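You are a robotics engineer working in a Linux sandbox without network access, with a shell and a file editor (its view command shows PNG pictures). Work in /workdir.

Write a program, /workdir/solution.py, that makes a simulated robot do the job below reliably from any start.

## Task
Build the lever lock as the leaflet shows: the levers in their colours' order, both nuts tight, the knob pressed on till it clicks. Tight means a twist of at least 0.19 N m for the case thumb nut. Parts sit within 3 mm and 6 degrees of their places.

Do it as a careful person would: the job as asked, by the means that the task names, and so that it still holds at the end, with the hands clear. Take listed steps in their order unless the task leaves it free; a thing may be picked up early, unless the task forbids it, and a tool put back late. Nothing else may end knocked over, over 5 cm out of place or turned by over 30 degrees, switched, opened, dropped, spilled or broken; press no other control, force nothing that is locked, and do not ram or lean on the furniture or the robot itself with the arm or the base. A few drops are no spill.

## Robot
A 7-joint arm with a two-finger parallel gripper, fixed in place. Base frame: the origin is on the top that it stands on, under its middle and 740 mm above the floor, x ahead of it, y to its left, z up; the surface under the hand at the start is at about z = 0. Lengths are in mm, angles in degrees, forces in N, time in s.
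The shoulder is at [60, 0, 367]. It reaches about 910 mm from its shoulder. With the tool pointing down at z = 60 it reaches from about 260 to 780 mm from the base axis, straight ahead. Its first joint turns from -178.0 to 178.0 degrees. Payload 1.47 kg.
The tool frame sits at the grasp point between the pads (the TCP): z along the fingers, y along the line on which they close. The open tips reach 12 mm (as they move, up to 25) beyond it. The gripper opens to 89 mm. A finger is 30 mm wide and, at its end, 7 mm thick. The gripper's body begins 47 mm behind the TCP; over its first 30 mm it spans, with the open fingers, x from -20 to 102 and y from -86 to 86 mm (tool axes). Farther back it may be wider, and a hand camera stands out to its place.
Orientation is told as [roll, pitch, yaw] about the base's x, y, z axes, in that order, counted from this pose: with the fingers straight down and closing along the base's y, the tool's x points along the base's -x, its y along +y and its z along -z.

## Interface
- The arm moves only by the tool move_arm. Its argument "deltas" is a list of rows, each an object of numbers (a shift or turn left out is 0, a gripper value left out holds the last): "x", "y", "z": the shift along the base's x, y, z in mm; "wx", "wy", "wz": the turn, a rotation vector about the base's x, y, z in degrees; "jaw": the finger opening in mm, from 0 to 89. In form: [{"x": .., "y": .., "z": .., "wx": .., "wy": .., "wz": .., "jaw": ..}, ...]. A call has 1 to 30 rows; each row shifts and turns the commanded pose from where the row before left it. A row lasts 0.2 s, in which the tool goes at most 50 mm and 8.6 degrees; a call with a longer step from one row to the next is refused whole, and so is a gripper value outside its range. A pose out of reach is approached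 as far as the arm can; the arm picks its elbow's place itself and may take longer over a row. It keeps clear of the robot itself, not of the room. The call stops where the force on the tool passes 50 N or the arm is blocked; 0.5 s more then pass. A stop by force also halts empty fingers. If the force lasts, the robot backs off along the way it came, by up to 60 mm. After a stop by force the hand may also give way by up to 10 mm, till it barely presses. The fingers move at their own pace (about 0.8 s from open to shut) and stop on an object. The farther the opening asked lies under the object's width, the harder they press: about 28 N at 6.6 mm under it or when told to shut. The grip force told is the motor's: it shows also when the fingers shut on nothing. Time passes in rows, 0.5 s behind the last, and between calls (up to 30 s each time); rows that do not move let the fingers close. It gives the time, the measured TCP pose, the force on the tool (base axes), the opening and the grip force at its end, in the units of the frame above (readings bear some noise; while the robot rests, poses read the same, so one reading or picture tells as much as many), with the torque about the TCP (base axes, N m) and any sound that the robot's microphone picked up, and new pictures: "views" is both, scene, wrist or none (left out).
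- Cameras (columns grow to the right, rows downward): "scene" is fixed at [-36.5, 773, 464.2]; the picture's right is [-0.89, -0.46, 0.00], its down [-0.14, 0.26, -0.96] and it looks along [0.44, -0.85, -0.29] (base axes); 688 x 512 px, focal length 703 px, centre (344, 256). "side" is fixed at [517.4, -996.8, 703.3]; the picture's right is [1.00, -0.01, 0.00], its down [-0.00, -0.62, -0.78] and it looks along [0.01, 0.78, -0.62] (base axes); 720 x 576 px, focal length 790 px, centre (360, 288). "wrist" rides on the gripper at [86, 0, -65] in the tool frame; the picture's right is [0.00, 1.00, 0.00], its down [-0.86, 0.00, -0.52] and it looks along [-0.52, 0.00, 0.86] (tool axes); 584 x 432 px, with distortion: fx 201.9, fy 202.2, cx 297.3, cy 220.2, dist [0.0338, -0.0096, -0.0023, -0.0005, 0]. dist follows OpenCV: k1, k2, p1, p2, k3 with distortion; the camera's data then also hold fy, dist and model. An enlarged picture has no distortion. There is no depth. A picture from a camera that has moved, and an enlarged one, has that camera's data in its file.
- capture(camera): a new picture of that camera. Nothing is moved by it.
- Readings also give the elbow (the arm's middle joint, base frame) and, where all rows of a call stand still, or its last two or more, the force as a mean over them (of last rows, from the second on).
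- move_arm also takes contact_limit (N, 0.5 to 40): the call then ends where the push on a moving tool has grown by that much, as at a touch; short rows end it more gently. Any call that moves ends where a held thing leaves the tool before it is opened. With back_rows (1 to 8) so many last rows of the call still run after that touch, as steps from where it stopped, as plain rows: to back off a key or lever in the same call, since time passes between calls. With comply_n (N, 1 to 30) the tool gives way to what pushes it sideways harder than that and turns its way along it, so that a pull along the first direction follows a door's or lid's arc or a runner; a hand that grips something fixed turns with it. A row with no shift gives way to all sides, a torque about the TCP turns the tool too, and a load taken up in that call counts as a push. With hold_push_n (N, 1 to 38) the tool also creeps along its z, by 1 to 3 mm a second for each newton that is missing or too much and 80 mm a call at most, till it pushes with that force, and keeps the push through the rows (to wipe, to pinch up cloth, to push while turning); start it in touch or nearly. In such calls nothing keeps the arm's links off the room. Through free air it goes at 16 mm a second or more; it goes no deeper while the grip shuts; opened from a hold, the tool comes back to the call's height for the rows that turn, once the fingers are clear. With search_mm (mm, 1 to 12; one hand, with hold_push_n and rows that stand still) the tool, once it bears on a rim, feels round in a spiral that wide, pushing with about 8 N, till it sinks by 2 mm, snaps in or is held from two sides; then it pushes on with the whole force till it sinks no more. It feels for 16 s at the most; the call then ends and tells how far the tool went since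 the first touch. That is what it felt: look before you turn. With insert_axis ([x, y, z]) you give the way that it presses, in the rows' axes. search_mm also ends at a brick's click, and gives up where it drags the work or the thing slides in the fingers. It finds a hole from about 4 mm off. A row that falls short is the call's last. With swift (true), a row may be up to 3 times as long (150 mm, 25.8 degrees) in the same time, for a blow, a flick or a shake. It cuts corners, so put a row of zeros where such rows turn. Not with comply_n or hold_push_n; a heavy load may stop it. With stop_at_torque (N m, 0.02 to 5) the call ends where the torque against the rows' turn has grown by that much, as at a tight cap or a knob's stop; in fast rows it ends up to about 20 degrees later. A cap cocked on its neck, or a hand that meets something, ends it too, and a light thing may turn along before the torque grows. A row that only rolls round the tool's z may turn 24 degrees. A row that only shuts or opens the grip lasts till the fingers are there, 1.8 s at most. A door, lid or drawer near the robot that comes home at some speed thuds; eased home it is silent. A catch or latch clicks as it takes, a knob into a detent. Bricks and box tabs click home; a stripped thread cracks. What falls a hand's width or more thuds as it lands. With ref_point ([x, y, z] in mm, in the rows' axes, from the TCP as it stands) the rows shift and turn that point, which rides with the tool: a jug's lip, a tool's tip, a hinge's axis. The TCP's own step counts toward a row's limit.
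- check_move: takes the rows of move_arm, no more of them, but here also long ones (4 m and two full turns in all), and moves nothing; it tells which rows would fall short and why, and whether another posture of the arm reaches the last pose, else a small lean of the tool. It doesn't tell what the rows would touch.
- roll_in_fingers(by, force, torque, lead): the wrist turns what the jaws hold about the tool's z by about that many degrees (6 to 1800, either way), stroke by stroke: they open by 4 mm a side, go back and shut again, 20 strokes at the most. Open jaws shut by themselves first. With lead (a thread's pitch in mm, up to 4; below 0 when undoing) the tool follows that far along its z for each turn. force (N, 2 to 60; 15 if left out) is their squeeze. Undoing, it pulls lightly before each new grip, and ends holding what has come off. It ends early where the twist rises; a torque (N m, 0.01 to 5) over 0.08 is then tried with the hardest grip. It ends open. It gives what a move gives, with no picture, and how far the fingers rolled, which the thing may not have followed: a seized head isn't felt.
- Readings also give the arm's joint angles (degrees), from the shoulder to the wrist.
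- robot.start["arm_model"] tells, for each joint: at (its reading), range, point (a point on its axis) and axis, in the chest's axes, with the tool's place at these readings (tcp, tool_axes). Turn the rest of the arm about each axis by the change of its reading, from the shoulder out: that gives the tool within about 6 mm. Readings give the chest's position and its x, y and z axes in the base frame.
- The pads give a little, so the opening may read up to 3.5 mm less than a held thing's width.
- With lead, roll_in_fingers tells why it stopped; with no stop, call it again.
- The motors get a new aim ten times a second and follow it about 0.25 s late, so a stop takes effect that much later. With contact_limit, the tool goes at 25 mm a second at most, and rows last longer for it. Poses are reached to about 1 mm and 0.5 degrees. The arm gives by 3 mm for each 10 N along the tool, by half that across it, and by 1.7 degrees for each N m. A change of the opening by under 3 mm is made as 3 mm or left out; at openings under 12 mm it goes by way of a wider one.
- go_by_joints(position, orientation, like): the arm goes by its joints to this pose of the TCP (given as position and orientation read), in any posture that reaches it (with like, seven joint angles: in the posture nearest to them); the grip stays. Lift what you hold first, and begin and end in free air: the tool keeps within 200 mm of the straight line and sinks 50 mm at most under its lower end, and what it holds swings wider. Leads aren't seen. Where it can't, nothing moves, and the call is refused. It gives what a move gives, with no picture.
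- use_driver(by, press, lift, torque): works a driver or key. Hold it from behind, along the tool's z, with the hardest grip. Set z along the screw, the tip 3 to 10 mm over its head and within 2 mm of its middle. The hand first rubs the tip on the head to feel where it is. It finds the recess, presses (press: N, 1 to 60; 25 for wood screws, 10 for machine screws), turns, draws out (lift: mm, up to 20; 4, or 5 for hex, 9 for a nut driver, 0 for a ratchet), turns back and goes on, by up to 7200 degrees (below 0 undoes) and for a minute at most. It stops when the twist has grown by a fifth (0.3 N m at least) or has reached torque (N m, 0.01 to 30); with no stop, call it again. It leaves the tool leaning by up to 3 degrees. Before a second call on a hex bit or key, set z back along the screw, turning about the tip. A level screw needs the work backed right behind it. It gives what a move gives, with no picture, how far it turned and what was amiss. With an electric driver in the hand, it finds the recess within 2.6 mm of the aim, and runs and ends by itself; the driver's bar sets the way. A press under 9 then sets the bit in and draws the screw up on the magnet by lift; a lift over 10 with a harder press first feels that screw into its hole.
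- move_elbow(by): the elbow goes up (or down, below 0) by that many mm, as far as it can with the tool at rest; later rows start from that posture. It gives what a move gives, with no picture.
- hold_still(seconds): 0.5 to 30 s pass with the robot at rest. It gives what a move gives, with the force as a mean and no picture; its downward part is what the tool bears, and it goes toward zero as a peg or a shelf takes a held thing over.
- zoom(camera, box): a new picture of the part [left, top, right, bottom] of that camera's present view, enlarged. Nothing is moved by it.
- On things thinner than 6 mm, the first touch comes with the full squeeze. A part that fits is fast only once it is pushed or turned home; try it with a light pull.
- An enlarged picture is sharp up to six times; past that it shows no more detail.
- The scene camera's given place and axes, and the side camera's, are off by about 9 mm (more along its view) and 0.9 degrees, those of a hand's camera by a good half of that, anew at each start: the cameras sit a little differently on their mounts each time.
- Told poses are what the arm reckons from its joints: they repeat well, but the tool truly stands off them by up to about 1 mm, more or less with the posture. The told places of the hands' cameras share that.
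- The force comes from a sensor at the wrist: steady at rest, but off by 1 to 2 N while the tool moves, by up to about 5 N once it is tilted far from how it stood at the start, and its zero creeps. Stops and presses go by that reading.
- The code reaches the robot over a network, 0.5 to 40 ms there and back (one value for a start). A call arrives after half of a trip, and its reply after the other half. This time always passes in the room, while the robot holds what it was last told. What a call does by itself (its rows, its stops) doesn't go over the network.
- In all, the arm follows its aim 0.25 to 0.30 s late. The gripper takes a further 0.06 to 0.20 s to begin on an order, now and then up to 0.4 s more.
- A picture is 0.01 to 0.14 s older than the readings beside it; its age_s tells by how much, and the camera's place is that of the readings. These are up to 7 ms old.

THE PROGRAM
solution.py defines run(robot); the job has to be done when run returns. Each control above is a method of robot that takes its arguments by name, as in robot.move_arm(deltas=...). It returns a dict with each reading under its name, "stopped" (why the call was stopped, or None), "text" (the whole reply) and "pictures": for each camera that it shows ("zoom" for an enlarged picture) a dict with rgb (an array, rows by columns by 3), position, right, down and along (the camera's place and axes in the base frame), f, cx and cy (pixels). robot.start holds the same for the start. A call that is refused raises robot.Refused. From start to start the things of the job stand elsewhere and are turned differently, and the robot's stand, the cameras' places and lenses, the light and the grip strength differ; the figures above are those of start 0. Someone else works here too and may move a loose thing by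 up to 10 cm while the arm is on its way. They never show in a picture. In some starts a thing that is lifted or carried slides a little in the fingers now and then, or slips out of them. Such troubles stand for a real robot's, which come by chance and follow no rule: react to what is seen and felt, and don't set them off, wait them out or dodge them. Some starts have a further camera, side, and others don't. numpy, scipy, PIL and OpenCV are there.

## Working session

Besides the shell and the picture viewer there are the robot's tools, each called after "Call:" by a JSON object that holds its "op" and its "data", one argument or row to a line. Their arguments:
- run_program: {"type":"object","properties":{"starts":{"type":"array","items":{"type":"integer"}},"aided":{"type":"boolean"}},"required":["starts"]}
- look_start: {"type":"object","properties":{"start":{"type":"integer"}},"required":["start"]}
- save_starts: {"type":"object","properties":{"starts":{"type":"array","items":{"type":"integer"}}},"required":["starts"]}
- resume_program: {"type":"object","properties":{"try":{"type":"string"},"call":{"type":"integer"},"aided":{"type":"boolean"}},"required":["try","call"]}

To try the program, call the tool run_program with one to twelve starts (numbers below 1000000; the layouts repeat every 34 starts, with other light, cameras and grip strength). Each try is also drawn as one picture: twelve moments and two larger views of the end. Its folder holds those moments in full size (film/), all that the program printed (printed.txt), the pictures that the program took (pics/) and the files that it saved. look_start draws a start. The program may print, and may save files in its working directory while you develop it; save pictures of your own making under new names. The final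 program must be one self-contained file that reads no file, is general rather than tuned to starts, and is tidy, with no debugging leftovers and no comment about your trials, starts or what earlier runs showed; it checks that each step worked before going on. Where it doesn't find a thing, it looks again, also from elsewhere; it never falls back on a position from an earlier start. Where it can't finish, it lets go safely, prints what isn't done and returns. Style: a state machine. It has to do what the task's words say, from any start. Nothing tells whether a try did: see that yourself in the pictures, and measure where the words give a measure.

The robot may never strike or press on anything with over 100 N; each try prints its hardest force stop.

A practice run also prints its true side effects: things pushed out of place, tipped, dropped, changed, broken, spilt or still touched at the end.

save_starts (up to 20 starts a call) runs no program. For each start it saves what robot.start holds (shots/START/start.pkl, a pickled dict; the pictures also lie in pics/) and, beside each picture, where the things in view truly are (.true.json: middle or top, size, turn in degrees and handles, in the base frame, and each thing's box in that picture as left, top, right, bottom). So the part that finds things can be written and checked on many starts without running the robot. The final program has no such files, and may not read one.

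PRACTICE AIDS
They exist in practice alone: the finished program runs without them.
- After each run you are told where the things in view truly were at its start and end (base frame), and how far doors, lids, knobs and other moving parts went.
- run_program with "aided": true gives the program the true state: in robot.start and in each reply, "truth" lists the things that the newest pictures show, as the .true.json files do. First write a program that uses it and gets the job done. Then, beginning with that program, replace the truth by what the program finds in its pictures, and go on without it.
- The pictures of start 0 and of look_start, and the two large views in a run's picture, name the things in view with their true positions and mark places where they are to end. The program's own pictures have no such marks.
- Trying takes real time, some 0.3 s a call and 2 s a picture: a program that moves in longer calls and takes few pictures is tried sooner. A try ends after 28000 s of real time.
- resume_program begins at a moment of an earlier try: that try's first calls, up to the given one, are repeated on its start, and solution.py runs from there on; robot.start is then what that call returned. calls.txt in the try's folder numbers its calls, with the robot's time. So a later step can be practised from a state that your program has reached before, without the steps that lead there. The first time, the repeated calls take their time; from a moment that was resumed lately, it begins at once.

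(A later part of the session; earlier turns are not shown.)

```bash
cd /workdir; cat src/a_head.py src/b_solids.py src/c_models.py
```

```text
"""Builds the lever lock.

The cameras are calibrated on the lock case, the parts are found by fitting solid models to the edges in
the pictures, and a state machine carries each part to its seat: look, plan, pick, check the hold, insert,
check the seat. Lengths are in mm, angles in degrees, poses are 4 x 4 matrices in the base frame.
"""
from collections import Counter, namedtuple
from dataclasses import dataclass
from functools import cached_property, lru_cache
from itertools import islice

import cv2
import numpy as np
from scipy.ndimage import maximum_filter1d
from scipy.optimize import least_squares, linear_sum_assignment
from scipy.spatial import ConvexHull, KDTree
from scipy.spatial.transform import Rotation

# ---------------------------------------------------------------------------------------------- geometry

EX, EY, EZ = np.eye(3)


def norm(v):
    return np.linalg.norm(v, axis=-1)


def unit(v):
    v = np.asarray(v, float)
    return v / np.maximum(norm(v), 1e-9)[..., None]


def rigid(rotation=np.eye(3), place=(0, 0, 0)):
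    pose = np.eye(4)
    pose[:3, :3], pose[:3, 3] = rotation, place
    return pose


def shift(x=0.0, y=0.0, z=0.0):
    return rigid(place=(x, y, z))


def raised(pose, height):
    return shift(z=height) @ pose


def turn(x=0.0, y=0.0, z=0.0):
    """The turn by a rotation vector."""
    return rigid(cv2.Rodrigues(np.radians([x, y, z]))[0])


def rotation_vector(pose):
    return np.degrees(Rotation.from_matrix(pose[:3, :3]).as_rotvec())


def inverse(pose):
    return rigid(pose[:3, :3].T, -pose[:3, :3].T @ pose[:3, 3])


def apply(pose, points):
    return np.asarray(points, float) @ pose[:3, :3].T + pose[:3, 3]


def undo(pose, points):
    return (np.asarray(points, float) - pose[:3, 3]) @ pose[:3, :3]


def nudged(pose, step, pivot=None):
    """The pose after a step (shift, rotation vector) about a pivot, by default its own origin."""
    pivot = pose[:3, 3] if pivot is None else pivot
    return shift(*(pivot + step[:3])) @ turn(*step[3:]) @ shift(*-pivot) @ pose


def step_between(a, b, point=(0, 0, 0)):
    """The shift of a body's point and the rotation vector that lead from pose a to pose b."""
    return np.r_[apply(b, point) - apply(a, point), rotation_vector(b @ inverse(a))]


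def angle_between(a, b):
    return np.degrees(np.arccos(np.clip(np.sum(unit(a) * unit(b), axis=-1), -1, 1)))


def aligning(a, b):
    """The least turn that takes direction a to direction b."""
    return turn(*unit(np.cross(a, b)) * angle_between(a, b))


def heading(v):
    return np.degrees(np.arctan2(v[1], v[0]))


def wrapped(angle):
    return (angle + 180) % 360 - 180


def lattice(*axes):
    return np.stack(np.meshgrid(*axes, indexing="ij"), -1).reshape(-1, len(axes))


def span(low, high, step):
    return np.linspace(low, high, int(np.ceil((high - low) / step - 1e-6)) + 1)


def arc(x, y, radius, start=0, end=360):
    angles = np.radians(span(start, end, 10 if end > start else -10))[:36]
    return list(zip(x + radius * np.cos(angles), y + radius * np.sin(angles)))


def rectangle(x0, x1, y0, y1, radius=0):
    if not radius:
        return [(x0, y0), (x1, y0), (x1, y1), (x0, y1)]
    corners = rectangle(x0 + radius, x1 - radius, y0 + radius, y1 - radius)
    return [p for (x, y), a in zip(corners, (180, 270, 0, 90)) for p in arc(x, y, radius, a, a + 90)]


class Boxes:
    """A set of oriented boxes, each given by a pose and its limits (x0, x1, y0, y1, z0, z1)."""

    def __init__(self, items):
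        self.items = list(items)
        limits = np.array([lim for _, lim in self.items], float).reshape(-1, 3, 2)
        self.half = np.abs(limits[..., 1] - limits[..., 0]) / 2
        self.poses = np.array([pose @ shift(*mid) for (pose, _), mid in zip(self.items, limits.mean(2))])

    def __add__(self, other):
        return Boxes(self.items + other.items)

    def moved(self, by):
        return Boxes((by @ pose, limits) for pose, limits in self.items)

    def local(self, points):
        return (points[None] - self.poses[:, None, :3, 3]) @ self.poses[:, :3, :3]

    def gaps(self, points):
        """Each box's distance from the nearest of the points; below zero where one lies inside."""
        if not len(points):
            return np.full(len(self.half), 99.0)
        out = np.abs(self.local(points)) - self.half[:, None]
        return (norm(np.maximum(out, 0)) + np.minimum(out.max(2), 0)).min(1)

    def hide(self, points, eye):
        near, far = slab(self.local(points), self.local(eye[None]), self.half[:, None])
        return (far > near).any(0)

    def corners(self):
        return [apply(pose, lattice(*((-h, h) for h in half))) for pose, half in zip(self.poses, self.half)]


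def slab(start, end, half):
    """The share of the way from start to end at which it enters and leaves a box around the origin."""
    way = end - start
    way = np.where(np.abs(way) < 1e-9, 1e-9, way)
    a, b = (-half - start) / way, (half - start) / way
    return np.maximum(np.minimum(a, b).max(-1), 0), np.minimum(np.maximum(a, b).min(-1), 1)


# ------------------------------------------------------------------------------------------ solid models

SAMPLE = 1.5        # spacing of the points on a model's edges and faces
CREASE = 28         # faces that meet at a larger angle show an edge


def walk(loop, closed=True, step=SAMPLE):
    """Evenly spaced points along a polygon, with its direction there."""
    loop = np.array(list(loop) + list(loop[:1]) * closed, float)
    run = np.r_[0, np.cumsum(norm(np.diff(loop, axis=0)))]
    count = max(3, round(run[-1] / step))
    at = (np.arange(count) + 0.5) * run[-1] / count
    points = np.c_[np.interp(at, run, loop[:, 0]), np.interp(at, run, loop[:, 1])]
    return points, unit(np.diff(loop, axis=0))[np.searchsorted(run, at) - 1]


def lift(points, z=0.0):
    return np.c_[points, np.broadcast_to(z, len(points))]


def edge_rows(point, along, face, other_face, sharp):
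    rows = np.broadcast_arrays(point, along, face, other_face, np.full((len(point), 1), float(sharp)))
    return np.hstack(rows)[:, :13]


class Section:
    """A flat region, with the depth of any point inside it."""

    def __init__(self, loops):
        self.low = np.min(loops[0], axis=0) - 1
        size = np.max(loops[0], axis=0) + 1 - self.low
        self.cell = max(0.1, size.max() / 900)
        mask = np.zeros(np.ceil(size / self.cell).astype(int)[::-1], np.uint8)
        cv2.fillPoly(mask, [np.int32((np.array(loop) - self.low) / self.cell) for loop in loops], 1)
        self.map = np.float16(cv2.distanceTransform(mask, cv2.DIST_L2, 3).T * self.cell)

    def depth(self, points):
        cell = np.clip(((points - self.low) / self.cell).astype(int), 0, np.array(self.map.shape) - 1)
        return self.map[cell[:, 0], cell[:, 1]]


class Prism:
    """An outline with holes, drawn out along the z of a frame. A solid with trust 0 only hides and blocks."""

    def __init__(self, outline, z0, z1, holes=(), frame=np.eye(4), trust=1.0):
        self.loops, self.z0, self.z1, self.frame, self.trust = [outline, *holes], z0, z1, frame, trust
        self.rims = np.zeros((0, 6))
        rows = []
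        for number, loop in enumerate(self.loops):
            loop = np.array(loop, float)
            if (cv2.contourArea(np.float32(loop), True) > 0) != (number == 0):
                loop = loop[::-1]
            points, along = walk(loop)
            for z, cap in ((z0, -EZ), (z1, EZ)):
                rows.append(edge_rows(lift(points, z), lift(along), np.cross(lift(along), EZ), cap, True))
            walls = np.cross(unit(lift(np.roll(loop, -1, 0) - loop)), EZ)
            heights = walk([(z0, 0), (z1, 0)], False)[0][:, 0]
            for corner, a, b in zip(loop, walls, np.roll(walls, 1, 0)):
                points = lift(np.tile(corner, (len(heights), 1)), heights)
                rows.append(edge_rows(points, EZ, a, b, angle_between(a, b) > CREASE))
        rows = np.vstack(rows)
        self.edges = np.c_[apply(frame, rows[:, :3]),
                           (rows[:, 3:12].reshape(-1, 3, 3) @ frame[:3, :3].T).reshape(-1, 9), rows[:, 12]]

    @cached_property
    def section(self):
        return Section(self.loops)

    def depth(self, points):
        p = undo(self.frame, points)
        return np.minimum(self.section.depth(p[:, :2]), np.minimum(p[:, 2] - self.z0, self.z1 - p[:, 2]))

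    def skin(self, step):
        low, high = np.min(self.loops[0], axis=0), np.max(self.loops[0], axis=0)
        cap = lattice(span(low[0], high[0], step), span(low[1], high[1], step))
        cap = cap[self.section.depth(cap) > 0.3]
        wall = np.vstack([np.vstack([walk(loop, step=step)[0], loop]) for loop in self.loops])
        layers = [lift(wall, z) for z in span(self.z0, self.z1, step)]
        return apply(self.frame, np.vstack(layers + [lift(cap, self.z0), lift(cap, self.z1)]))


class Lathe:
    """A profile of (radius, z), from the bottom out, up and in again, turned about an upright axis."""

    def __init__(self, profile, x=0.0, y=0.0, trust=1.0):
        self.profile, self.axis, self.trust = np.array(profile, float), np.array([x, y, 0]), trust
        points, along = walk(self.profile)
        self.rims = np.c_[np.tile((x, y), (len(points), 1)), points, along[:, 1], -along[:, 0]]
        self.rims = self.rims[(points[:, 0] > 0.5) & (np.abs(along[:, 1]) > 0.05)]
        sides = unit(np.roll(self.profile, -1, 0) - self.profile) @ [[0, -1], [1, 0]]
        rows = [np.zeros((0, 13))]
        for (radius, z), a, b in zip(self.profile, sides, np.roll(sides, 1, 0)):
            if radius > 0:
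                out = self.spokes(radius)
                rows.append(edge_rows(self.axis + out * radius + EZ * z, np.cross(EZ, out), out * a[0] + EZ * a[1],
                                      out * b[0] + EZ * b[1], angle_between(a, b) > CREASE))
        self.edges = np.vstack(rows)

    @staticmethod
    def spokes(radius, step=SAMPLE):
        angles = np.linspace(0, 2 * np.pi, max(12, round(2 * np.pi * radius / step)), endpoint=False)
        return lift(np.c_[np.cos(angles), np.sin(angles)])

    @cached_property
    def section(self):
        return Section([np.c_[np.where(self.profile[:, 0] > 0, self.profile[:, 0], -2), self.profile[:, 1]]])

    def depth(self, points):
        return self.section.depth(np.c_[norm((points - self.axis)[:, :2]), points[:, 2]])

    def skin(self, step):
        rings = np.vstack([walk(self.profile, step=step)[0], self.profile])
        return np.vstack([self.axis + self.spokes(r, step) * r + EZ * z for r, z in rings if r > 0.2])


def block(x0, x1, y0, y1, z0, z1, trust=1.0):
    return Prism(rectangle(x0, x1, y0, y1), z0, z1, trust=trust)


def pin(x, y, radius, z0, z1, tip, taper):
    return Lathe([(0, z0), (radius, z0), (radius, z1 - taper), (tip, z1), (0, z1)], x, y)


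def tube(x, y, inner, outer, z0, z1):
    return Lathe([(inner, z0), (outer, z0), (outer, z1), (inner, z1)], x, y)


class Shape:
    """A rigid body made of solids. It tells which of its edges a camera sees and what it hides."""

    def __init__(self, *solids, clear=(), cell=0.5):
        self.solids, self.opaque, self.cell = (*solids, *clear), solids, cell
        self.rims = np.vstack([lift(s.rims, s.trust) for s in self.solids if s.trust])

    @cached_property
    def edges(self):
        """The solids' edges, less those where two solids join flush."""
        e = np.vstack([lift(s.edges, s.trust) for s in self.solids if s.trust])
        a, b = e[:, 6:9], e[:, 9:12]
        beside_a, beside_b, beyond = (np.any([s.depth(e[:, :3] + 0.4 * way) > 0 for s in self.solids], 0)
                                      for way in (a - b, b - a, a + b))
        return e[(beside_a == beside_b) | beyond | (e[:, 12] == 0)]

    @cached_property
    def skin(self):
        return np.vstack([s.skin(2.0) for s in self.solids])

    @cached_property
    def fine_skin(self):
        return np.float32(np.vstack([s.skin(0.7) for s in self.solids]))

    @cached_property
    def hull(self):
        return self.skin[ConvexHull(self.skin).vertices]

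    @cached_property
    def middle(self):
        return (self.hull.min(0) + self.hull.max(0)) / 2

    @cached_property
    def half(self):
        return self.hull.max(0) - self.middle

    @cached_property
    def radius(self):
        return norm(self.hull - self.middle).max()

    @cached_property
    def core(self):
        """Voxels that lie well inside the body, its clear solids aside."""
        low = self.middle - self.half
        core = np.zeros((2 * self.half / self.cell).astype(int) + 1, bool)
        for solid in self.opaque:
            skin = solid.skin(2.0)
            first, last = ((skin.min(0) - low) / self.cell).astype(int), ((skin.max(0) - low) / self.cell).astype(int)
            last = np.minimum(last, np.array(core.shape) - 1)
            sheet = lattice(*(np.arange(first[i], last[i] + 1) for i in range(2)))
            for k in range(first[2], last[2] + 1):
                inside = solid.depth(low + (lift(sheet, k) + 0.5) * self.cell) > 0.9 * self.cell
                core[sheet[inside, 0], sheet[inside, 1], k] = True
        return core

    @cached_property
    def marrow(self):
        """Points spread evenly through the body."""
        points = self.middle + self.half * np.random.default_rng(0).uniform(-1, 1, (60000, 3))
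        return points[self.holds(points)][:6000].copy()

    @cached_property
    def balance(self):
        return self.marrow.mean(0)

    def settled(self, up):
        """The direction that ends pointing up if the body is let go on a level top with this one up."""
        ring = Lathe.spokes(1) * 0.03 + EZ
        while True:
            trials = np.vstack([up, unit(ring @ aligning(EZ, up + 1e-6 * EX)[:3, :3].T)])
            best = ((self.balance - self.hull) @ trials.T).max(0).argmin()
            if best == 0:
                return up
            up = trials[best]

    def holds(self, points):
        cells = np.floor((points - self.middle + self.half) / self.cell).astype(int)
        kept = np.clip(cells, 0, np.array(self.core.shape) - 1)
        return self.core[kept[..., 0], kept[..., 1], kept[..., 2]] & (kept == cells).all(-1)

    def hide(self, points, eye):
        near, far = slab(points - self.middle, eye - self.middle, self.half)
        hidden = np.zeros(len(points), bool)
        rays = np.flatnonzero(far > near)
        if len(rays):
            way = eye - points[rays]
            count = int(((far - near)[rays] * norm(way)).max() / (2.5 * self.cell)) + 2
            at = near[rays, None] + (far - near)[rays, None] * np.linspace(0, 1, count)
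            hidden[rays] = self.holds(points[rays, None] + at[..., None] * way[:, None]).any(1)
        return hidden

    def contour(self, eye, most=None):
        """Points on the creases and rims that face the eye, their directions and their weights."""
        e = self.edges
        ray = eye - e[:, :3]
        a, b = np.sum(ray * e[:, 6:9], 1) > 0, np.sum(ray * e[:, 9:12], 1) > 0
        e = e[(a != b) | (a & (e[:, 12] > 0))]
        points, along, weight = [e[:, :3]], [e[:, 3:6]], [e[:, 13]]
        x, y, radius, z, outward, upward, trust = self.rims.T
        off = np.maximum(np.hypot(eye[0] - x, eye[1] - y), 1e-6)
        cosine = (outward * radius + upward * (z - eye[2])) / (outward * off)
        ok = np.abs(cosine) < 1
        for side in (1, -1):
            angle = (np.arctan2(eye[1] - y, eye[0] - x) + side * np.arccos(np.clip(cosine, -1, 1)))[ok]
            out = np.c_[np.cos(angle), np.sin(angle)]
            points.append(lift(np.c_[x, y][ok] + out * radius[ok, None], z[ok]))
            along.append(unit(np.cross(lift(out * outward[ok, None], upward[ok]), eye - points[-1])))
            weight.append(trust[ok])
        points, along, weight = np.vstack(points), np.vstack(along), np.concatenate(weight)
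        weight = weight * norm(np.cross(along, unit(eye - points)))
        keep = np.flatnonzero(weight > 0.1)
        if most and len(keep) > most:
            keep = keep[np.linspace(0, len(keep) - 1, most).astype(int)]
        keep = keep[~self.hide(points[keep], eye)]
        return points[keep], along[keep], weight[keep]


class Body(namedtuple("Body", "shape pose")):
    def hide(self, points, eye):
        return self.shape.hide(undo(self.pose, points), undo(self.pose, eye))

    @property
    def middle(self):
        return apply(self.pose, self.shape.middle)

    @property
    def hull(self):
        return apply(self.pose, self.shape.hull)

    def overlap(self, other):
        """How much of one of two bodies lies inside the other, as a share."""
        if norm(self.middle - other.middle) > self.shape.radius + other.shape.radius:
            return 0.0
        return max(a.shape.holds(undo(a.pose, apply(b.pose, b.shape.marrow[:800]))).mean()
                   for a, b in ((self, other), (other, self)))

    def clashes(self, other):
        return self.overlap(other) > 0.03


# ----------------------------------------------------------------------------------------------- the kit
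# The kit's frame has its origin on the table under the middle of the case. The bolts point along its x.

MAT_TOP, BASE_TOP, FLOOR, WALL_TOP, STUD_TOP = 11.0, 29.0, 33.0, 61.0, 75.0
MAT = (-302, 336, -153, 144)
LEAFLET_FOOT, LEAFLET_LEAN = 176, 24
SHELF_FRONT, SHELF_BOTTOM = 170, 668        # the shelf on the wall behind the leaflet
PIVOT, SPINDLE_AXIS, KEY_AXIS, STUDS = (-20, -24), (-42, 34), (14, 4), ((52, 5), (-58, -30))
ON_EDGE = turn(x=90)


def keyhole(x, y, radius, slot, end):
    angle = np.degrees(np.arcsin(slot / radius))
    return arc(x, y, radius, angle - 180, 180 - angle) + [(end, y + slot), (end, y - slot)]


def case_shape():
    x, y = 71.5, 54.5
    walls = [(75, -38), (x, -38), (x, -y), (-x, -y), (-x, y), (x, y), (x, 45), (75, 45),
             (75, 58), (-75, 58), (-75, -58), (75, -58)]
    post = [(0, FLOOR), (5, FLOOR), (5, WALL_TOP), (3, WALL_TOP), (3, STUD_TOP - 2), (2, STUD_TOP), (0, STUD_TOP)]
    guides = ((-12.7, 25.8), (-12.7, 42.2), (-49.3, 14), (-34.7, 14))
    return Shape(Prism(walls, FLOOR, WALL_TOP), block(x, 75, -10, 23, FLOOR, WALL_TOP),
                 block(-75, 75, -58, 58, BASE_TOP, FLOOR, 0.3), block(-87, 119, -68.5, 68.5, MAT_TOP, BASE_TOP, 0.2),
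                 tube(*SPINDLE_AXIS, 10.5, 12.85, FLOOR, 37.8), tube(*KEY_AXIS, 9.6, 11.9, FLOOR, 36.8),
                 block(4.4, 8.9, 2.65, 5.35, FLOOR, 36.8), pin(*PIVOT, 3, FLOOR, 60.6, 1.5, 2.6),
                 *(pin(*at, 2.5, FLOOR, 45.1, 1.3, 2) for at in guides), *(Lathe(post, *at) for at in STUDS),
                 *(pin(100, side, 3, BASE_TOP, 59, 1.5, 3) for side in (-30, 30)))


def holders_shape():
    """The wooden strips and blocks that are fixed to the mat."""
    strips = [block(x - 3, x + 3, y - 10, y + 10, MAT_TOP, 19) for x in (-261, -221) for y in span(-121, 111, 58)]
    strips += [block(-164, -134, y - 3, y + 3, MAT_TOP, 18) for y in (-105, -29.5)]
    strips += [block(x - 3, x + 3, 25, 115, MAT_TOP, 19) for x in (193, 283)]
    blocks = [Prism(rectangle(34, 58, -132, -108), MAT_TOP, 31, [rectangle(41.4, 50.6, -124.6, -115.4)]),
              Prism(rectangle(89, 123, -132, -108), MAT_TOP, 31, [keyhole(111, -120, 4.3, 2.3, 96)])]
    return Shape(*strips, *blocks, cell=1.0)


def dead_bolt_shape():
    return Shape(Prism(rectangle(-62, 24, -13, 13), 0, 4, [rectangle(-51.6, -36.1, -3.6, 3.6, 1.5)]),
                 block(24, 62, -13, 13, 0, 18), pin(-4, 0, 2.5, 4, 26, 1.3, 2.5))


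def lever_shape():
    outline = arc(0, 0, 10, 100, 260) + [(20, -14)] + arc(56, -10, 4, 270, 360) + arc(56, 10, 4, 0, 90) + [(20, 14)]
    return Shape(Prism(outline, 0, 3, [arc(0, 0, 3.55), rectangle(28, 34.5, -7, 7), rectangle(40.8, 47.4, -7, 7)]))


def follower_shape():
    return Shape(Prism(arc(0, 0, 10), 0, 27, [rectangle(-4.46, 4.46, -4.46, 4.46)]),
                 block(-3.9, 3.9, -26, -9.2, 4.3, 10.8))


def curtain_shape():
    outer, inner = np.degrees(np.arcsin([2.3 / 9, 2.3 / 4.3]))
    return Shape(Prism(arc(0, 0, 9, outer - 180, 180 - outer) + arc(0, 0, 4.3, 180 - inner, inner - 180), 0, 24))


def latch_shape():
    head = [(23.2, 0), (55, 0), (55, 3.6), (44, 18), (23.2, 18)]
    return Shape(block(-55, -49, -12, 12, 0, 10), block(-49, 23.2, -5, 5, 0, 10), Prism(head, -10, 10, frame=ON_EDGE))


def keep_shape():
    outline = [(15, -58), (15, 58), (-15, 58), (-15, 48), (1.2, 48), (1.2, -41), (-15, -41), (-15, -58)]
    return Shape(Prism(outline, 0, 32, [arc(8, side, 3.5) for side in (-30, 30)]), block(-15, 1.2, -41, 48, 27, 32))


def cover_shape():
    slot = keyhole(*KEY_AXIS, 4.3, 2.3, -1)
    holes = [arc(*at, 3.5) for at in STUDS] + [arc(*SPINDLE_AXIS, 6.5)]
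    return Shape(Prism(rectangle(-10, 26, -8, 16, 10), 4, 15, [slot]),
                 clear=[Prism(rectangle(-75, 75, -58, 58), 0, 4, holes, trust=0.4)])


def nut_shape():
    return Shape(Lathe([(3.7, 0), (7.4, 0), (7.4, 3), (11.6, 3), (12.3, 3.8), (12.3, 12.2), (11.6, 13), (3.7, 13),
                        (3.4, 12.5), (3.4, 0.5)]))


def spindle_shape():
    return Shape(block(-3.9, 3.9, -3.9, 3.9, 0, 35), pin(0, 0, 5.7, 35, 59, 4.5, 3))


def knob_shape():
    under = [(23 * np.cos(a) ** 0.81, 32 - 12.6 * np.sin(a) ** 0.52) for a in np.radians(np.arange(60, 0, -7.5))]
    dome = [(23 * np.cos(a) ** 0.56, 32 + 12 * np.sin(a) ** 0.85) for a in np.radians(np.arange(0, 90, 7.5))]
    return Shape(Lathe([(6.2, 0), (14, 0), (14, 2), (9, 5), (9, 18), *under, *dome, (0, 44), (0, 24), (6.2, 24)]))


def key_shape():
    return Shape(pin(0, 0, 3.55, 0, 57, 3.55, 0.01), Prism(arc(0, 70, 14), -3, 3, [arc(0, 70, 6.5)], frame=ON_EDGE),
                 block(-13.5, -3, -1.5, 1.5, 5, 19, 0))


CASE, HOLDERS, BARE_MAT = case_shape(), holders_shape(), Shape(block(*MAT, 0, MAT_TOP), cell=4.0)


@dataclass(eq=False)
class Handle:
    """Two opposite faces for the fingers, which close along the y of one of the frames."""
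    width: float
    across: tuple               # the faces' extent along the frame's x
    up: tuple                   # and along its z
    frames: tuple = (np.eye(4),)
    depths: tuple = ()          # heights to try for the pads' lowest corner, where even steps will not do


@dataclass(eq=False)
class Kind:
    """What is known of a sort of part before it is seen."""
    shape: Shape
    mass: float                 # in g
    handles: tuple
    rests: tuple                # the directions, in the part's frame, that may point up as it lies around
    homes: tuple = ()           # its poses in the kit's holders
    twins: tuple = (np.eye(4),)     # the turns that change nothing
    likes: tuple = ()           # the turns that change little in its looks
    drop: float = 0.0           # how far above its seat it may be let go
    proud: float = 0.0          # how far above its seat it comes to rest until it is screwed or pressed home

    def nearest(self, pose, other):
        """Of the poses that are the same as this one, the one that is turned least from another."""
        return min((pose @ twin for twin in self.twins), key=lambda same: norm(step_between(same, other)[3:]))


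def leaning(*turns):
    return tuple(turn(*by)[2, :3] for by in turns)


def spins(step, end=360):
    return tuple(turn(z=angle) for angle in range(0, end, step))


def about(height, *turns):
    return tuple(shift(z=height) @ by @ shift(z=-height) for by in turns)


ROUND, FLIP, ACROSS = spins(15, 180), turn(x=180), turn(z=90)
UP, OVER, SIDES = (EZ,), (-EZ,), (EY, -EY)
DEAD_BOLT = Kind(dead_bolt_shape(), 210,
                 (Handle(26, (-60, 60), (0, 4), depths=(-2, 0.7)), Handle(26, (24, 62), (0, 18)),
                  Handle(18, (24, 62), (-13, 13), (shift(z=9) @ ON_EDGE,))),
                 UP + SIDES + leaning((0, 6), (0, -6), (0, 173)), (shift(-149, -83, 18) @ ACROSS,), drop=7)
LEVER = Kind(lever_shape(), 35, (Handle(28, (42, 57), (0, 3), depths=(-7, -5, -3, -1.5, 0.5)),), UP,
             tuple(shift(-276, y, 19) for y in span(-121, 111, 58)), drop=7)
FOLLOWER = Kind(follower_shape(), 65, (Handle(20, (0, 0), (0, 27), ROUND),),
                UP + OVER + (-EY, unit((1, 0.25, 0)), unit((-1, 0.25, 0))), likes=about(13.5, turn(y=180)), drop=1)
CURTAIN = Kind(curtain_shape(), 36, (Handle(18, (0, 0), (0, 24), ROUND),), UP + SIDES + (EX, -EX),
               twins=about(12, np.eye(4), FLIP), likes=spins(24)[1:], drop=1)
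LATCH = Kind(latch_shape(), 150,
             (Handle(10, (-49, 23), (0, 10), depths=(0.7, 2, 4)), Handle(20, (24, 47), (0, 18)),
              Handle(18, (24, 44), (-10, 10), (shift(z=9) @ ON_EDGE,))),
             UP + SIDES + leaning((0, 186)), drop=6)
KEEP = Kind(keep_shape(), 400,
            (Handle(30, (-56, 56), (27, 32), (ACROSS,)), Handle(13.8, (-22, 22), (0, 26), (shift(8.1) @ ACROSS,)),
             Handle(32, (-22, 22), (1.2, 15), (shift(z=16) @ turn(y=90) @ ACROSS,)),
             Handle(5, (-22, 22), (-15, 0), (shift(z=29.5) @ turn(y=90) @ ACROSS,))),
            UP + OVER + (EX, -EX) + leaning((11, 0), (-11, 0), (0, 18), (0, -18)),
            likes=about(16, *(turn(y=y) @ turn(z=z) for y in (0, 90, 180, 270) for z in (0, 180)))[1:], drop=14)
COVER = Kind(cover_shape(), 120, (Handle(24, (0, 16), (4, 15), (shift(y=4),), (4.8, 6)),), UP, (shift(238, 70, 19),))
NUT = Kind(nut_shape(), 48, (Handle(24.6, (0, 0), (4, 12), ROUND),),
           UP + OVER + leaning((30, 0), (50, 0), (90, 0), (150, 0)), twins=spins(30),
           likes=about(8, FLIP) + about(6.5, FLIP), proud=6.5)
SPINDLE = Kind(spindle_shape(), 36, (Handle(11.4, (0, 0), (37, 56), ROUND),), (EX,), (shift(46, -120, 11),),
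               twins=spins(90), likes=spins(22, 88)[1:])
KNOB = Kind(knob_shape(), 330, (Handle(46, (0, 0), (29, 33), ROUND),), UP + OVER + leaning((71, 0)), twins=spins(30),
            proud=2)
KEY = Kind(key_shape(), 45, (Handle(6, (-11, 11), (59, 81)), Handle(28, (-3, 3), (68, 72), (ACROSS,))), SIDES,
           (shift(111, -120, 11),))
PAINTS = {"red": (0.64, 0.19, 0.17), "yellow": (0.48, 0.39, 0.13), "green": (0.21, 0.53, 0.26),
          "blue": (0.18, 0.28, 0.54), "white": (0.36, 0.33, 0.31)}      # the levers from the bottom up


@dataclass(eq=False)
class Part:
    name: str
    kind: Kind
    seat: np.ndarray            # in the kit's frame
    pose: np.ndarray = None     # where it was last known to be
    lost_at: np.ndarray = None  # the place around which to look for it while its pose is unknown
    refused: tuple = ()         # tool poses that did not serve to pick it
    releases: tuple = ()        # the ways up in which it has been put down
    fast: bool = False          # screwed or pressed home
    done: bool = False

    @property
    def body(self):
        return Body(self.kind.shape, self.pose)

    def lose(self):
        if self.pose is not None:
            self.lost_at, self.pose = self.body.middle, None

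    def near_seat(self, kit):
        return norm((self.body.middle - apply(kit @ self.seat, self.kind.shape.middle))[:2]) < 10

    def sits(self, kit):
        """Whether it is in its seat or, if it has yet to be made fast, on its way there."""
        kind = self.kind
        step = step_between(kind.nearest(kit @ self.seat, self.pose), self.pose, kind.shape.middle)
        if kind.proud:
            return norm(step[:2]) < 2.5 and -2 < step[2] < 2 + (not self.fast) * kind.proud and norm(step[3:5]) < 5
        return norm(step[:2]) < 1.6 and abs(step[2]) < 1.2 and norm(step[3:5]) < 3 and abs(step[5]) < 4.5


def parts_list():
    """The parts in the leaflet's order."""
    levers = [Part(f"{colour} lever", LEVER, shift(*PIVOT, FLOOR + 4 + 3 * i)) for i, colour in enumerate(PAINTS)]
    nuts = [Part(f"{which} nut", NUT, shift(*at, WALL_TOP + 5)) for which, at in zip(("first", "second"), STUDS)]
    return [Part("dead bolt", DEAD_BOLT, shift(27.6, PIVOT[1], FLOOR)), *levers,
            Part("follower", FOLLOWER, shift(*SPINDLE_AXIS, FLOOR)), Part("curtain", CURTAIN, shift(*KEY_AXIS, FLOOR)),
            Part("latch bolt", LATCH, shift(33, SPINDLE_AXIS[1], FLOOR)), Part("keep", KEEP, shift(92, 0, BASE_TOP)),
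            Part("cover", COVER, shift(z=WALL_TOP)), *nuts, Part("spindle", SPINDLE, shift(*SPINDLE_AXIS, FLOOR)),
            Part("knob", KNOB, shift(*SPINDLE_AXIS, FLOOR + 35)), Part("key", KEY, shift(*KEY_AXIS, FLOOR))]
```

```bash
cd /workdir; cat src/d_vision.py src/e_arm.py src/f_world.py
```

```text
# ------------------------------------------------------------------------------------------------ vision

Fit = namedtuple("Fit", "pose score seen")     # score: how much of the model's edges the pictures bear out


def camera_pose(picture):
    axes = np.c_[picture["right"], picture["down"], picture["along"]]
    return rigid(Rotation.from_matrix(axes).as_matrix(), picture["position"])


def sample(image, pixels, fill=0):
    pixels = np.float32(pixels)
    return cv2.remap(image, pixels[..., 0], pixels[..., 1], cv2.INTER_LINEAR, borderValue=(fill,) * 4)


def slopes_of(image, blur):
    image = cv2.GaussianBlur(np.float32(image), (0, 0), blur)
    return cv2.Sobel(image, -1, 1, 0, scale=1 / 8), cv2.Sobel(image, -1, 0, 1, scale=1 / 8)


def evened(weight, directions):
    """Weights under which the many points of a long straight edge count for less."""
    angle = np.arctan2(directions[:, 1], directions[:, 0])
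    return weight / (np.cos(angle[:, None] - np.arange(12) * np.pi / 12) ** 16
                     @ np.bincount(np.int32(np.round(angle * 12 / np.pi)) % 12, weight, 12) + 0.1 * weight.sum()) ** 0.7


class View:
    """A picture without distortion, its camera's pose, and the boxes that stood in the way."""

    def __init__(self, picture, pose, screens=None):
        self.rgb, self.pose, self.screens = picture["rgb"], pose, screens
        self.f, self.centre = picture["f"], np.array([picture["cx"], picture["cy"]]) - 0.5
        self.size = np.array(self.rgb.shape[1::-1])
        self.claimed = np.zeros(self.rgb.shape[:2], np.uint8)      # where known bodies account for the edges

    @property
    def eye(self):
        return self.pose[:3, 3]

    def project(self, points):
        p = undo(self.pose, points)
        return p[..., :2] / np.maximum(p[..., 2:], 1.0) * self.f + self.centre

    def shows(self, pixels, margin=2):
        return ((pixels > margin) & (pixels < self.size - 1 - margin)).all(-1)

    def scale(self, point):
        """Pixels per mm at a point."""
        return self.f / max(undo(self.pose, point)[2], 1.0)

    def spread(self, image, plane, size):
        """An image of this view as it falls on a plane, on a grid of whole x and y."""
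        lens = np.array([[self.f, 0, self.centre[0]], [0, self.f, self.centre[1]], [0, 0, 1]])
        return cv2.warpPerspective(image, lens @ (inverse(self.pose) @ plane)[:3, [1, 0, 3]], tuple(size[::-1]),
                                   flags=cv2.INTER_LINEAR | cv2.WARP_INVERSE_MAP)

    @lru_cache(8)
    def slopes(self):
        return slopes_of(self.rgb, 0.8)

    @cached_property
    def unscreened(self):
        """A mask of the pixels that the fingers leave free."""
        mask = np.ones(self.rgb.shape[:2], np.uint8)
        for corners in self.screens.corners():
            cv2.fillConvexPoly(mask, cv2.convexHull(np.int32(np.clip(self.project(corners), -9999, 9999))), 0)
        return cv2.erode(mask, np.ones((5, 5)), borderValue=0)

    def contour(self, body, others=(), most=None):
        """The visible edge points of a body, with their weights, their pixels and the edges' normals there."""
        points, along, weight = body.shape.contour(undo(body.pose, self.eye), most)
        points = apply(body.pose, points)
        pixels = self.project(points)
        keep = self.shows(pixels)
        for other in (*others, self.screens):
            if other is not None and keep.any():
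                keep[keep] = ~other.hide(points[keep], self.eye)
        points, pixels = points[keep], pixels[keep]
        along = self.project(points + 0.1 * along[keep] @ body.pose[:3, :3].T) - pixels
        return points, weight[keep], pixels, unit(along) @ [[0, 1], [-1, 0]]

    def claim(self, bodies):
        """Marks the edges of these bodies, so that they do not pass for those of another."""
        for body in bodies:
            points, _, pixels, _ = self.contour(body)
            if len(points):
                marks = np.zeros_like(self.claimed)
                marks[tuple(np.int32(pixels + 0.5).T[::-1])] = 1
                size = 2 * round(max(1.0 * self.scale(points.mean(0)), 2)) + 1
                self.claimed |= cv2.dilate(marks, cv2.getStructuringElement(cv2.MORPH_ELLIPSE, (size, size)))

    def edges_across(self, pixels, normals, reach, count=4):
        """The offsets and strengths (0 to 1) of the best edges on a line across each point."""
        offsets = np.arange(-reach - 1, reach + 2)
        line = pixels[:, None] + offsets[:, None] * normals[:, None]
        gx, gy = (sample(slope, line) for slope in self.slopes())
        nx, ny = normals[:, 0, None, None], normals[:, 1, None, None]
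        across, along = norm(gx * nx + gy * ny), norm(gy * nx - gx * ny)
        left, mid, right = across[:, :-2], across[:, 1:-1], across[:, 2:]
        strongest = cv2.dilate(across, np.ones((1, 7)))[:, 1:-1]
        peak = (mid > left) & (mid >= right) & (mid > 0.5 * strongest)
        strength = np.maximum(mid - 1.5 * along[:, 1:-1] - 0.8, 0) * peak
        offset = offsets[1:-1] + 0.5 * (right - left) / np.maximum(2 * mid - left - right, 1e-6) * peak
        best = np.argsort(-strength, 1)[:, :count]
        strength = np.take_along_axis(strength, best, 1)
        return np.take_along_axis(offset, best, 1), strength / (strength + 5)

    def motion(self, points, normals):
        """How far each edge point moves across its edge, in pixels, as it shifts by 1 mm along x, y and z."""
        p = undo(self.pose, points)
        local = np.c_[normals, -np.sum(normals * p[:, :2], 1) / p[:, 2]] * (self.f / p[:, 2:])
        return local @ self.pose[:3, :3].T


def refine(body, views, others=(), spread=(3, 3, 3, 5, 5, 5), frame=np.eye(4), reach=3.0, slack=0.15, most=900):
    """Fits a body's pose to the edges in the views.

    spread is how far the pose may be off, along and about the axes of frame; reach is how far from the
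    model an edge is sought, and slack how far the views may disagree, both in mm.
    """
    shape, pose = body
    axes = np.kron(np.eye(2), frame[:3, :3])
    prior = axes @ np.diag(1 / np.square(spread)) @ axes.T
    score = seen = 0.0
    rounds = np.geomspace(reach, min(reach, 4 * slack), 4 if reach > 1.5 else 2)
    for wide, narrow in zip(rounds, np.r_[rounds[1:], 2 * slack]):
        pivot = apply(pose, shape.middle)
        rows = []
        for view in views:
            points, weight, pixels, normals = view.contour(Body(shape, pose), others, most)
            if len(points) < 8:
                continue
            motion = view.motion(points, normals)
            scale = norm(motion)[:, None]
            offset, strength = view.edges_across(pixels, normals, int(np.clip(wide * np.median(scale), 3, 45)))
            slope = np.c_[motion, np.radians(np.cross(points - pivot, motion))] / scale
            even = evened(weight, normals)
            rows.append(np.c_[slope, offset / scale, strength, weight, np.maximum(slack, 0.7 / scale),
                              even * weight.sum() / even.sum(), view.claimed[tuple(np.int32(pixels + 0.5).T[::-1])]])
        if not rows:
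            return Fit(pose, 0.0, 0.0)
        slope, offset, strength, weight, blur, even, claimed = np.split(np.vstack(rows), (6, 10, 14, 15, 16, 17), 1)
        weight = weight[:, 0]
        back = step_between(pose, body.pose, shape.middle)
        step = np.zeros(6)
        for width in np.geomspace(wide / 2, narrow / 2, 6):
            width = np.maximum(width, blur)
            belief = strength * np.exp(-0.5 * np.square((offset - (slope @ step)[:, None]) / width))
            share = belief / (belief.sum(1, keepdims=True) + 0.15)
            worth = weight * min(0.3, 40 * len(rows) / weight.sum()) / np.square(width[:, 0])
            step = np.linalg.solve(slope.T @ (slope * (worth * share.sum(1))[:, None]) + prior,
                                   slope.T @ (worth * (share * offset).sum(1)) + prior @ back)
        pose = nudged(pose, step, pivot)
        match = strength * np.exp(-0.5 * np.square((offset - (slope @ step)[:, None]) / (1.5 * blur)))
        match = np.where(claimed, np.minimum(match, 0.3), match)
        score, seen = match.max(1) @ even[:, 0] / weight.sum(), weight.sum()
    return Fit(pose, score, seen)


# ----------------------------------------------------------------------------------------------- the arm

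SHOULDER = np.array([60.0, 0.0, 367.0])
DOWN = turn(y=180)
CAMERA = rigid(np.array([[0, 1, 0], [-0.8562, 0, -0.5167], [-0.5167, 0, 0.8562]]).T, (86, 0, -65))
WIDE_OPEN = 89
PAD = 15.5          # half the width of a finger's pad
ROW_KEYS = ("x", "y", "z", "wx", "wy", "wz")


def tip_reach(opening):
    """How far the finger tips stand beyond the TCP."""
    return np.sqrt(55 ** 2 - (opening / 2 - 9) ** 2) - 29.7


def finger_boxes(opening):
    tip, gap = tip_reach(opening), opening / 2
    links = ((PAD, 7, 0, 41), (8, 13.5, 8, 41), (14, 16, 38, 55), (6, min(45, 86 - gap), 55, 100))
    return [(-x, x, side * gap, side * (gap + y), tip - low, tip - high)
            for x, y, low, high in links for side in (1, -1)]


def hand_boxes(opening):
    body = [(-37, 37, -52, 52, -150, -45), (72, 106, -13, 13, -92, -55), (35, 90, -10, 10, -130, -80),
            (-55, -33, -25, 25, -118, -82), (-45, 45, -45, 45, -330, -150)]
    return Boxes((np.eye(4), limits) for limits in finger_boxes(opening) + body)


@lru_cache(None)
def hand_points(opening):
    """Points on the hand, dense at the finger ends; the rest is taken a little larger than it is."""
    boxes = hand_boxes(opening)
    points = []
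    for number, (pose, half) in enumerate(zip(boxes.poses, boxes.half)):
        step, spare = (2.0, 0) if number < 4 else (7, 1) if number < 8 else (16, 5)
        grid = lattice(*(span(-h, h, step) for h in half + spare))
        points.append(apply(pose, grid[(np.abs(grid) > half + spare - 1e-6).any(1)]))
    points = np.vstack(points)
    sparse = (points[:, 2] > tip_reach(opening) - 12) | (np.arange(len(points)) % 3 == 0) | (points[:, 2] < -20)
    return np.float32(points[sparse])


@lru_cache(4)
def mitten_points(opening):
    """Points on the hand with the fingers anywhere up to this opening."""
    return np.unique(np.vstack([hand_points(round(between)) for between in span(0, opening, 30)]), axis=0)


@lru_cache(None)
def hand_hull(opening):
    return hand_points(opening)[ConvexHull(hand_points(opening)).vertices]


def withdrawn(tool, distance):
    """A tool pose drawn back the steepest way that keeps the pads in their planes."""
    return shift(*distance * unit(EZ - tool[2, 1] * tool[:3, 1])) @ tool


def polar(pose):
    """A tool pose as the arm sees it: azimuth, radius, height, roll of the last joint, and lean."""
    azimuth = heading(pose[:3, 3] - SHOULDER)
    seen = turn(z=-azimuth) @ pose
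    lean = aligning(-EZ, seen[:3, 2])
    roll = -heading((inverse(lean) @ seen)[:3, 0])
    return np.r_[azimuth, norm((pose[:3, 3] - SHOULDER)[:2]), pose[2, 3], roll, rotation_vector(lean)[:2]]


def from_polar(azimuth, radius, height, roll, lean_x=0.0, lean_y=0.0):
    return (shift(SHOULDER[0]) @ turn(z=azimuth) @ shift(radius, 0, height) @ turn(lean_x, lean_y)
            @ turn(z=180 - roll) @ DOWN)


class Chain:
    """The arm's joints, solved for many tool poses at once with the elbow up."""

    def __init__(self, start):
        model, chest = start["arm_model"], np.array(start["chest position"])
        self.at, self.points, self.axes = np.array(model["at"]), model["point"] + chest, unit(model["axis"])
        self.low, self.high = np.transpose(model["range"]) + [[4, 4, 4, 39, 65, 55, 20], [-4, -4, -4, -3, -65, -6, -20]]
        self.tool = rigid(Rotation.from_matrix(np.transpose(model["tool_axes"])).as_matrix(), model["tcp"] + chest)
        self.kit = None

    def forward(self, joints):
        """The tool's poses, how they change with each joint, and where the joints are."""
        pose, points, axes = np.tile(np.eye(4), (len(joints), 1, 1)), [], []
        for angle, point, axis in zip(np.radians(joints - self.at).T, self.points, self.axes):
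            points.append(pose[:, :3, :3] @ point + pose[:, :3, 3])
            axes.append(pose[:, :3, :3] @ axis)
            link = np.tile(np.eye(4), (len(joints), 1, 1))
            link[:, :3, :3] = Rotation.from_rotvec(angle[:, None] * axis).as_matrix()
            link[:, :3, 3] = point - link[:, :3, :3] @ point
            pose = pose @ link
        pose, points, axes = pose @ self.tool, np.stack(points, 1), np.stack(axes, 1)
        return pose, np.concatenate([np.cross(axes, pose[:, None, :3, 3] - points), 200 * axes], 2), points

    def solve(self, poses):
        """Joint angles for each pose, and whether they reach it."""
        poses = np.asarray(poses)
        azimuth = heading((poses[:, :3, 3] - SHOULDER).T)
        joints = np.tile([0.0, 15, 0, 80, 0, 65, 0], (len(poses), 1))
        joints[:, 0], joints[:, 6] = azimuth, wrapped(azimuth - heading((poses[:, :3, 0] - poses[:, :3, 2] * (
            poses[:, 2:3, 0] / np.minimum(poses[:, 2:3, 2] - 1, -0.1))).T))
        for _ in range(24):
            now, slopes, places = self.forward(joints)
            twist = Rotation.from_matrix(poses[:, :3, :3] @ now[:, :3, :3].transpose(0, 2, 1)).as_rotvec()
            error = np.c_[poses[:, :3, 3] - now[:, :3, 3], 200 * twist]
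            slopes[:, 2] = 0
            step = np.linalg.solve(slopes @ slopes.transpose(0, 2, 1) + 150 * np.eye(7), slopes @ error[..., None])
            step = np.degrees(step[..., 0])
            joints = np.clip(joints + step * 25 / np.maximum(np.abs(step).max(1, keepdims=True), 25),
                             self.low, self.high)
        return joints, (norm(error) < 1.5) & self.under_shelf(places)

    def under_shelf(self, places):
        """Whether the forearm and the wrist keep off the shelf."""
        if self.kit is None:
            return True
        limb = undo(self.kit, np.vstack([np.linspace(places[:, 3], places[:, 5], 8), places[None, :, 6]]))
        return (norm(np.maximum((SHELF_FRONT, SHELF_BOTTOM) - limb[..., 1:], 0)) > 85).all(0)


class Arm:
    """Moves the tool, works the fingers and takes pictures with the hand's camera."""

    def __init__(self, robot):
        self.robot, self.reading, self.chain = robot, robot.start, Chain(robot.start)
        self.lens = robot.start["pictures"]["wrist"]
        self.mount = np.eye(4)      # how far the camera truly sits off its told place
        self.aim = self.tool        # the commanded pose, from which the rows count
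        self.clicked = False        # whether a click has been heard

    @property
    def tool(self):
        lean = Rotation.from_euler("xyz", self.reading["orientation"], degrees=True).as_matrix()
        return rigid(lean, self.reading["position"]) @ DOWN

    @property
    def opening(self):
        return self.reading["width"]

    @property
    def force(self):
        return np.array(self.reading["ft_force"])

    @property
    def twist(self):
        """The torque against a turn to the right, as seen from above."""
        return self.reading["wrist_torque"][2]

    def order(self, rows, **options):
        self.reading = self.robot.move_arm(deltas=rows, **options)
        self.clicked |= any(sound in str(self.reading.get("heard")) for sound in ("snap", "click"))

    def rows(self, poses, stride, swing=8.0):
        rows, last = [], self.aim
        for pose in poses:
            step = step_between(last, pose)
            count = max(1, int(np.ceil(max(norm(step[:3]) / stride, norm(step[3:]) / swing))))
            rows += [step / count] * count
            last = pose
        return rows

    def can_follow(self, poses):
        """Asks the robot whether it could lead the tool through these poses from its present posture."""
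        rows = [dict(zip(ROW_KEYS, map(float, row))) for row in self.rows(poses, 999, 999)]
        return "every row is in reach" in self.robot.check_move(deltas=rows)["text"]

    def move(self, *poses, stride=48.0, swing=8.0, jaw=None, rest=1, **options):
        """Leads the tool through the poses; tells whether it got there without a stop."""
        rows = self.rows(poses, stride, swing) + [np.zeros(6)] * rest
        for first in range(0, len(rows), 30):
            deltas = [dict(zip(ROW_KEYS, map(float, row))) for row in rows[first:first + 30]]
            if jaw is not None:
                deltas[0]["jaw"] = float(np.clip(jaw, 0, WIDE_OPEN))
            self.order(deltas, **options)
            for row in rows[first:first + 30]:
                self.aim = nudged(self.aim, row)
            if self.reading["stopped"] or norm(step_between(self.aim, self.tool)) > 5:
                self.aim = self.tool
                return False
        miss = step_between(self.aim, self.tool)
        if rest and "hold_push_n" not in options:
            self.aim = nudged(self.aim, miss * np.clip(norm(miss[:3]) - 0.3, 0.15, 0.7))
        return True

    def roll(self, angle, swing=23.0, **options):
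        """Turns the tool to the right about its own axis."""
        legs = np.linspace(0, angle, 2 + int(abs(angle) / 100))[1:]
        return self.move(*(self.aim @ turn(z=leg) for leg in legs), swing=swing, **options)

    def settle(self, pose):
        """Goes to a pose nearby, as exactly as the motors' steps allow."""
        for _ in range(3):
            self.move(pose, stride=3, swing=2)
            if norm((pose - self.tool)[:2, 3]) < 0.35:
                return

    def grip(self, opening):
        self.order([{"jaw": float(np.clip(opening, 0, WIDE_OPEN))}])

    def raise_elbow(self, slack=0.1):
        """Brings the arm into the posture that the plans assume, with the tool at rest."""
        if abs(np.sin(np.radians(self.reading["joint angles"][1:3])).prod()) > slack:
            self.reading = self.robot.move_elbow(by=250)

    @property
    def flipped(self):
        """Whether the shoulder or the wrist has turned over, which costs the arm much of its reach."""
        _, shoulder, upper_arm, _, forearm, wrist, _ = self.reading["joint angles"]
        return (abs(upper_arm) > 100 and shoulder < 0) or (abs(forearm) > 100 and wrist < 0)

    def go_by_joints(self, pose):
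        """Goes to a pose in the posture that the plans assume."""
        angles = Rotation.from_matrix((pose @ DOWN)[:3, :3]).as_euler("xyz", degrees=True)
        self.reading = self.robot.go_by_joints(position=pose[:3, 3].tolist(), orientation=angles.tolist(),
                                               like=self.chain.solve([pose])[0][0].tolist())
        self.aim = self.tool

    def zoom(self, points, margin=8.0):
        """An enlarged view of these points, with a margin in mm around them."""
        seen = undo(self.tool @ CAMERA @ self.mount, np.atleast_2d(points))
        depth = np.maximum(seen[:, 2:], 20)
        flat = np.vstack([(seen[:, :2] + side) / depth for side in (-margin, margin)])
        square = np.minimum(np.square(norm(flat)), 2.5)[:, None]
        bend = 1 + self.lens["dist"][0] * square + self.lens["dist"][1] * square ** 2
        size = np.array(self.lens["rgb"].shape[1::-1])
        pixels = np.clip(flat * bend * self.lens["f"] + (self.lens["cx"], self.lens["cy"]), 0, size)
        half = size * max((np.ptp(pixels, axis=0) / size).max(), 1 / 6) / 2
        middle = np.clip((pixels.min(0) + pixels.max(0)) / 2, half, size - half)
        box = [int(round(v)) for v in np.r_[middle - half, middle + half]]
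        picture = self.robot.zoom(camera="wrist", box=box)["pictures"]["zoom"]
        told = camera_pose(picture)
        told[:3, 3] = (told[:3, 3] + apply(self.tool, CAMERA[:3, 3])) / 2
        return View(picture, told @ self.mount, Boxes((self.tool, box) for box in finger_boxes(self.opening)))


# --------------------------------------------------------------------------------------------- obstacles

ROOMS = np.array([-1, 0, 0.5, 1, 2, 3.5, 6, 10])     # the steps in which room to the side is told


def ground(kit, x, y, inset=0):
    """The height of the table, the mat or the leaflet at these places."""
    u, v = (row[0] * x + row[1] * y + row[3] for row in np.float32(inverse(kit)[:2]))
    mat = (u > MAT[0] + inset) & (u < MAT[1] - inset) & (v > MAT[2] + inset) & (v < MAT[3] - inset)
    leaflet = (v - LEAFLET_FOOT - 3 * inset) / np.float32(np.tan(np.radians(LEAFLET_LEAN)))
    return np.maximum(leaflet, np.float32(kit[2, 3]) + mat * np.float32(MAT_TOP))


class Terrain:
    """A height map of all that stands around a place."""

    def __init__(self, kit, bodies, centre, reach=250, cell=0.5):
        self.low, self.cell, self.size = np.float32(centre[:2]) - reach, cell, int(2 * reach / cell)
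        x, y = np.ix_(*(low + (np.arange(self.size, dtype=np.float32) + 0.5) * cell for low in self.low))
        heights = np.zeros((self.size, self.size), np.float32)
        for body in bodies:
            if norm(body.middle[:2] - centre[:2]) < 1.5 * reach + body.shape.radius:
                points = apply(body.pose, body.shape.fine_skin if cell < 1.5 else body.shape.skin)
                np.maximum.at(heights, self.cells(points), np.float32(points[:, 2]))
        heights = cv2.morphologyEx(heights, cv2.MORPH_CLOSE, np.ones((3, 3)))
        heights[(x < 136) & (y > -132) & (y < 235)] = 103
        heights[np.hypot(x - SHOULDER[0], y) < 72] = 600
        if kit is not None:
            heights = np.maximum(heights, ground(kit, x, y))
        heights[[0, -1]] = heights[:, [0, -1]] = 0
        self.heights = heights

    @cached_property
    def widened(self):
        heights = np.int16(np.minimum(self.heights, 3000) * 10)
        discs = (cv2.getStructuringElement(cv2.MORPH_ELLIPSE, (2 * round(room / self.cell) + 1,) * 2)
                 for room in ROOMS[1:])
        maps = np.stack([cv2.dilate(heights, disc) for disc in discs], -1)
        maps[[0, -1]] = maps[:, [0, -1]] = 0
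        return maps

    def cells(self, points):
        cells = np.clip(((points[..., :2] - self.low) / self.cell).astype(np.int32), 0, self.size - 1)
        return cells[..., 0], cells[..., 1]

    def lifts(self, poses, points):
        """How far the points must rise at each pose to be clear, for each step of room to the side."""
        poses = np.float32(poses)
        placed = np.float32(points) @ poses[:, :3, :3].transpose(0, 2, 1) + poses[:, None, :3, 3]
        return (self.widened[self.cells(placed)] - np.int16(placed[..., 2:] * 10)).max(1) / 10

    def room(self, poses, points, above=0.3):
        """How much room to the side the points have at each pose; below zero where they would touch."""
        return ROOMS[(self.lifts(poses, points) <= -above).sum(1)]
```

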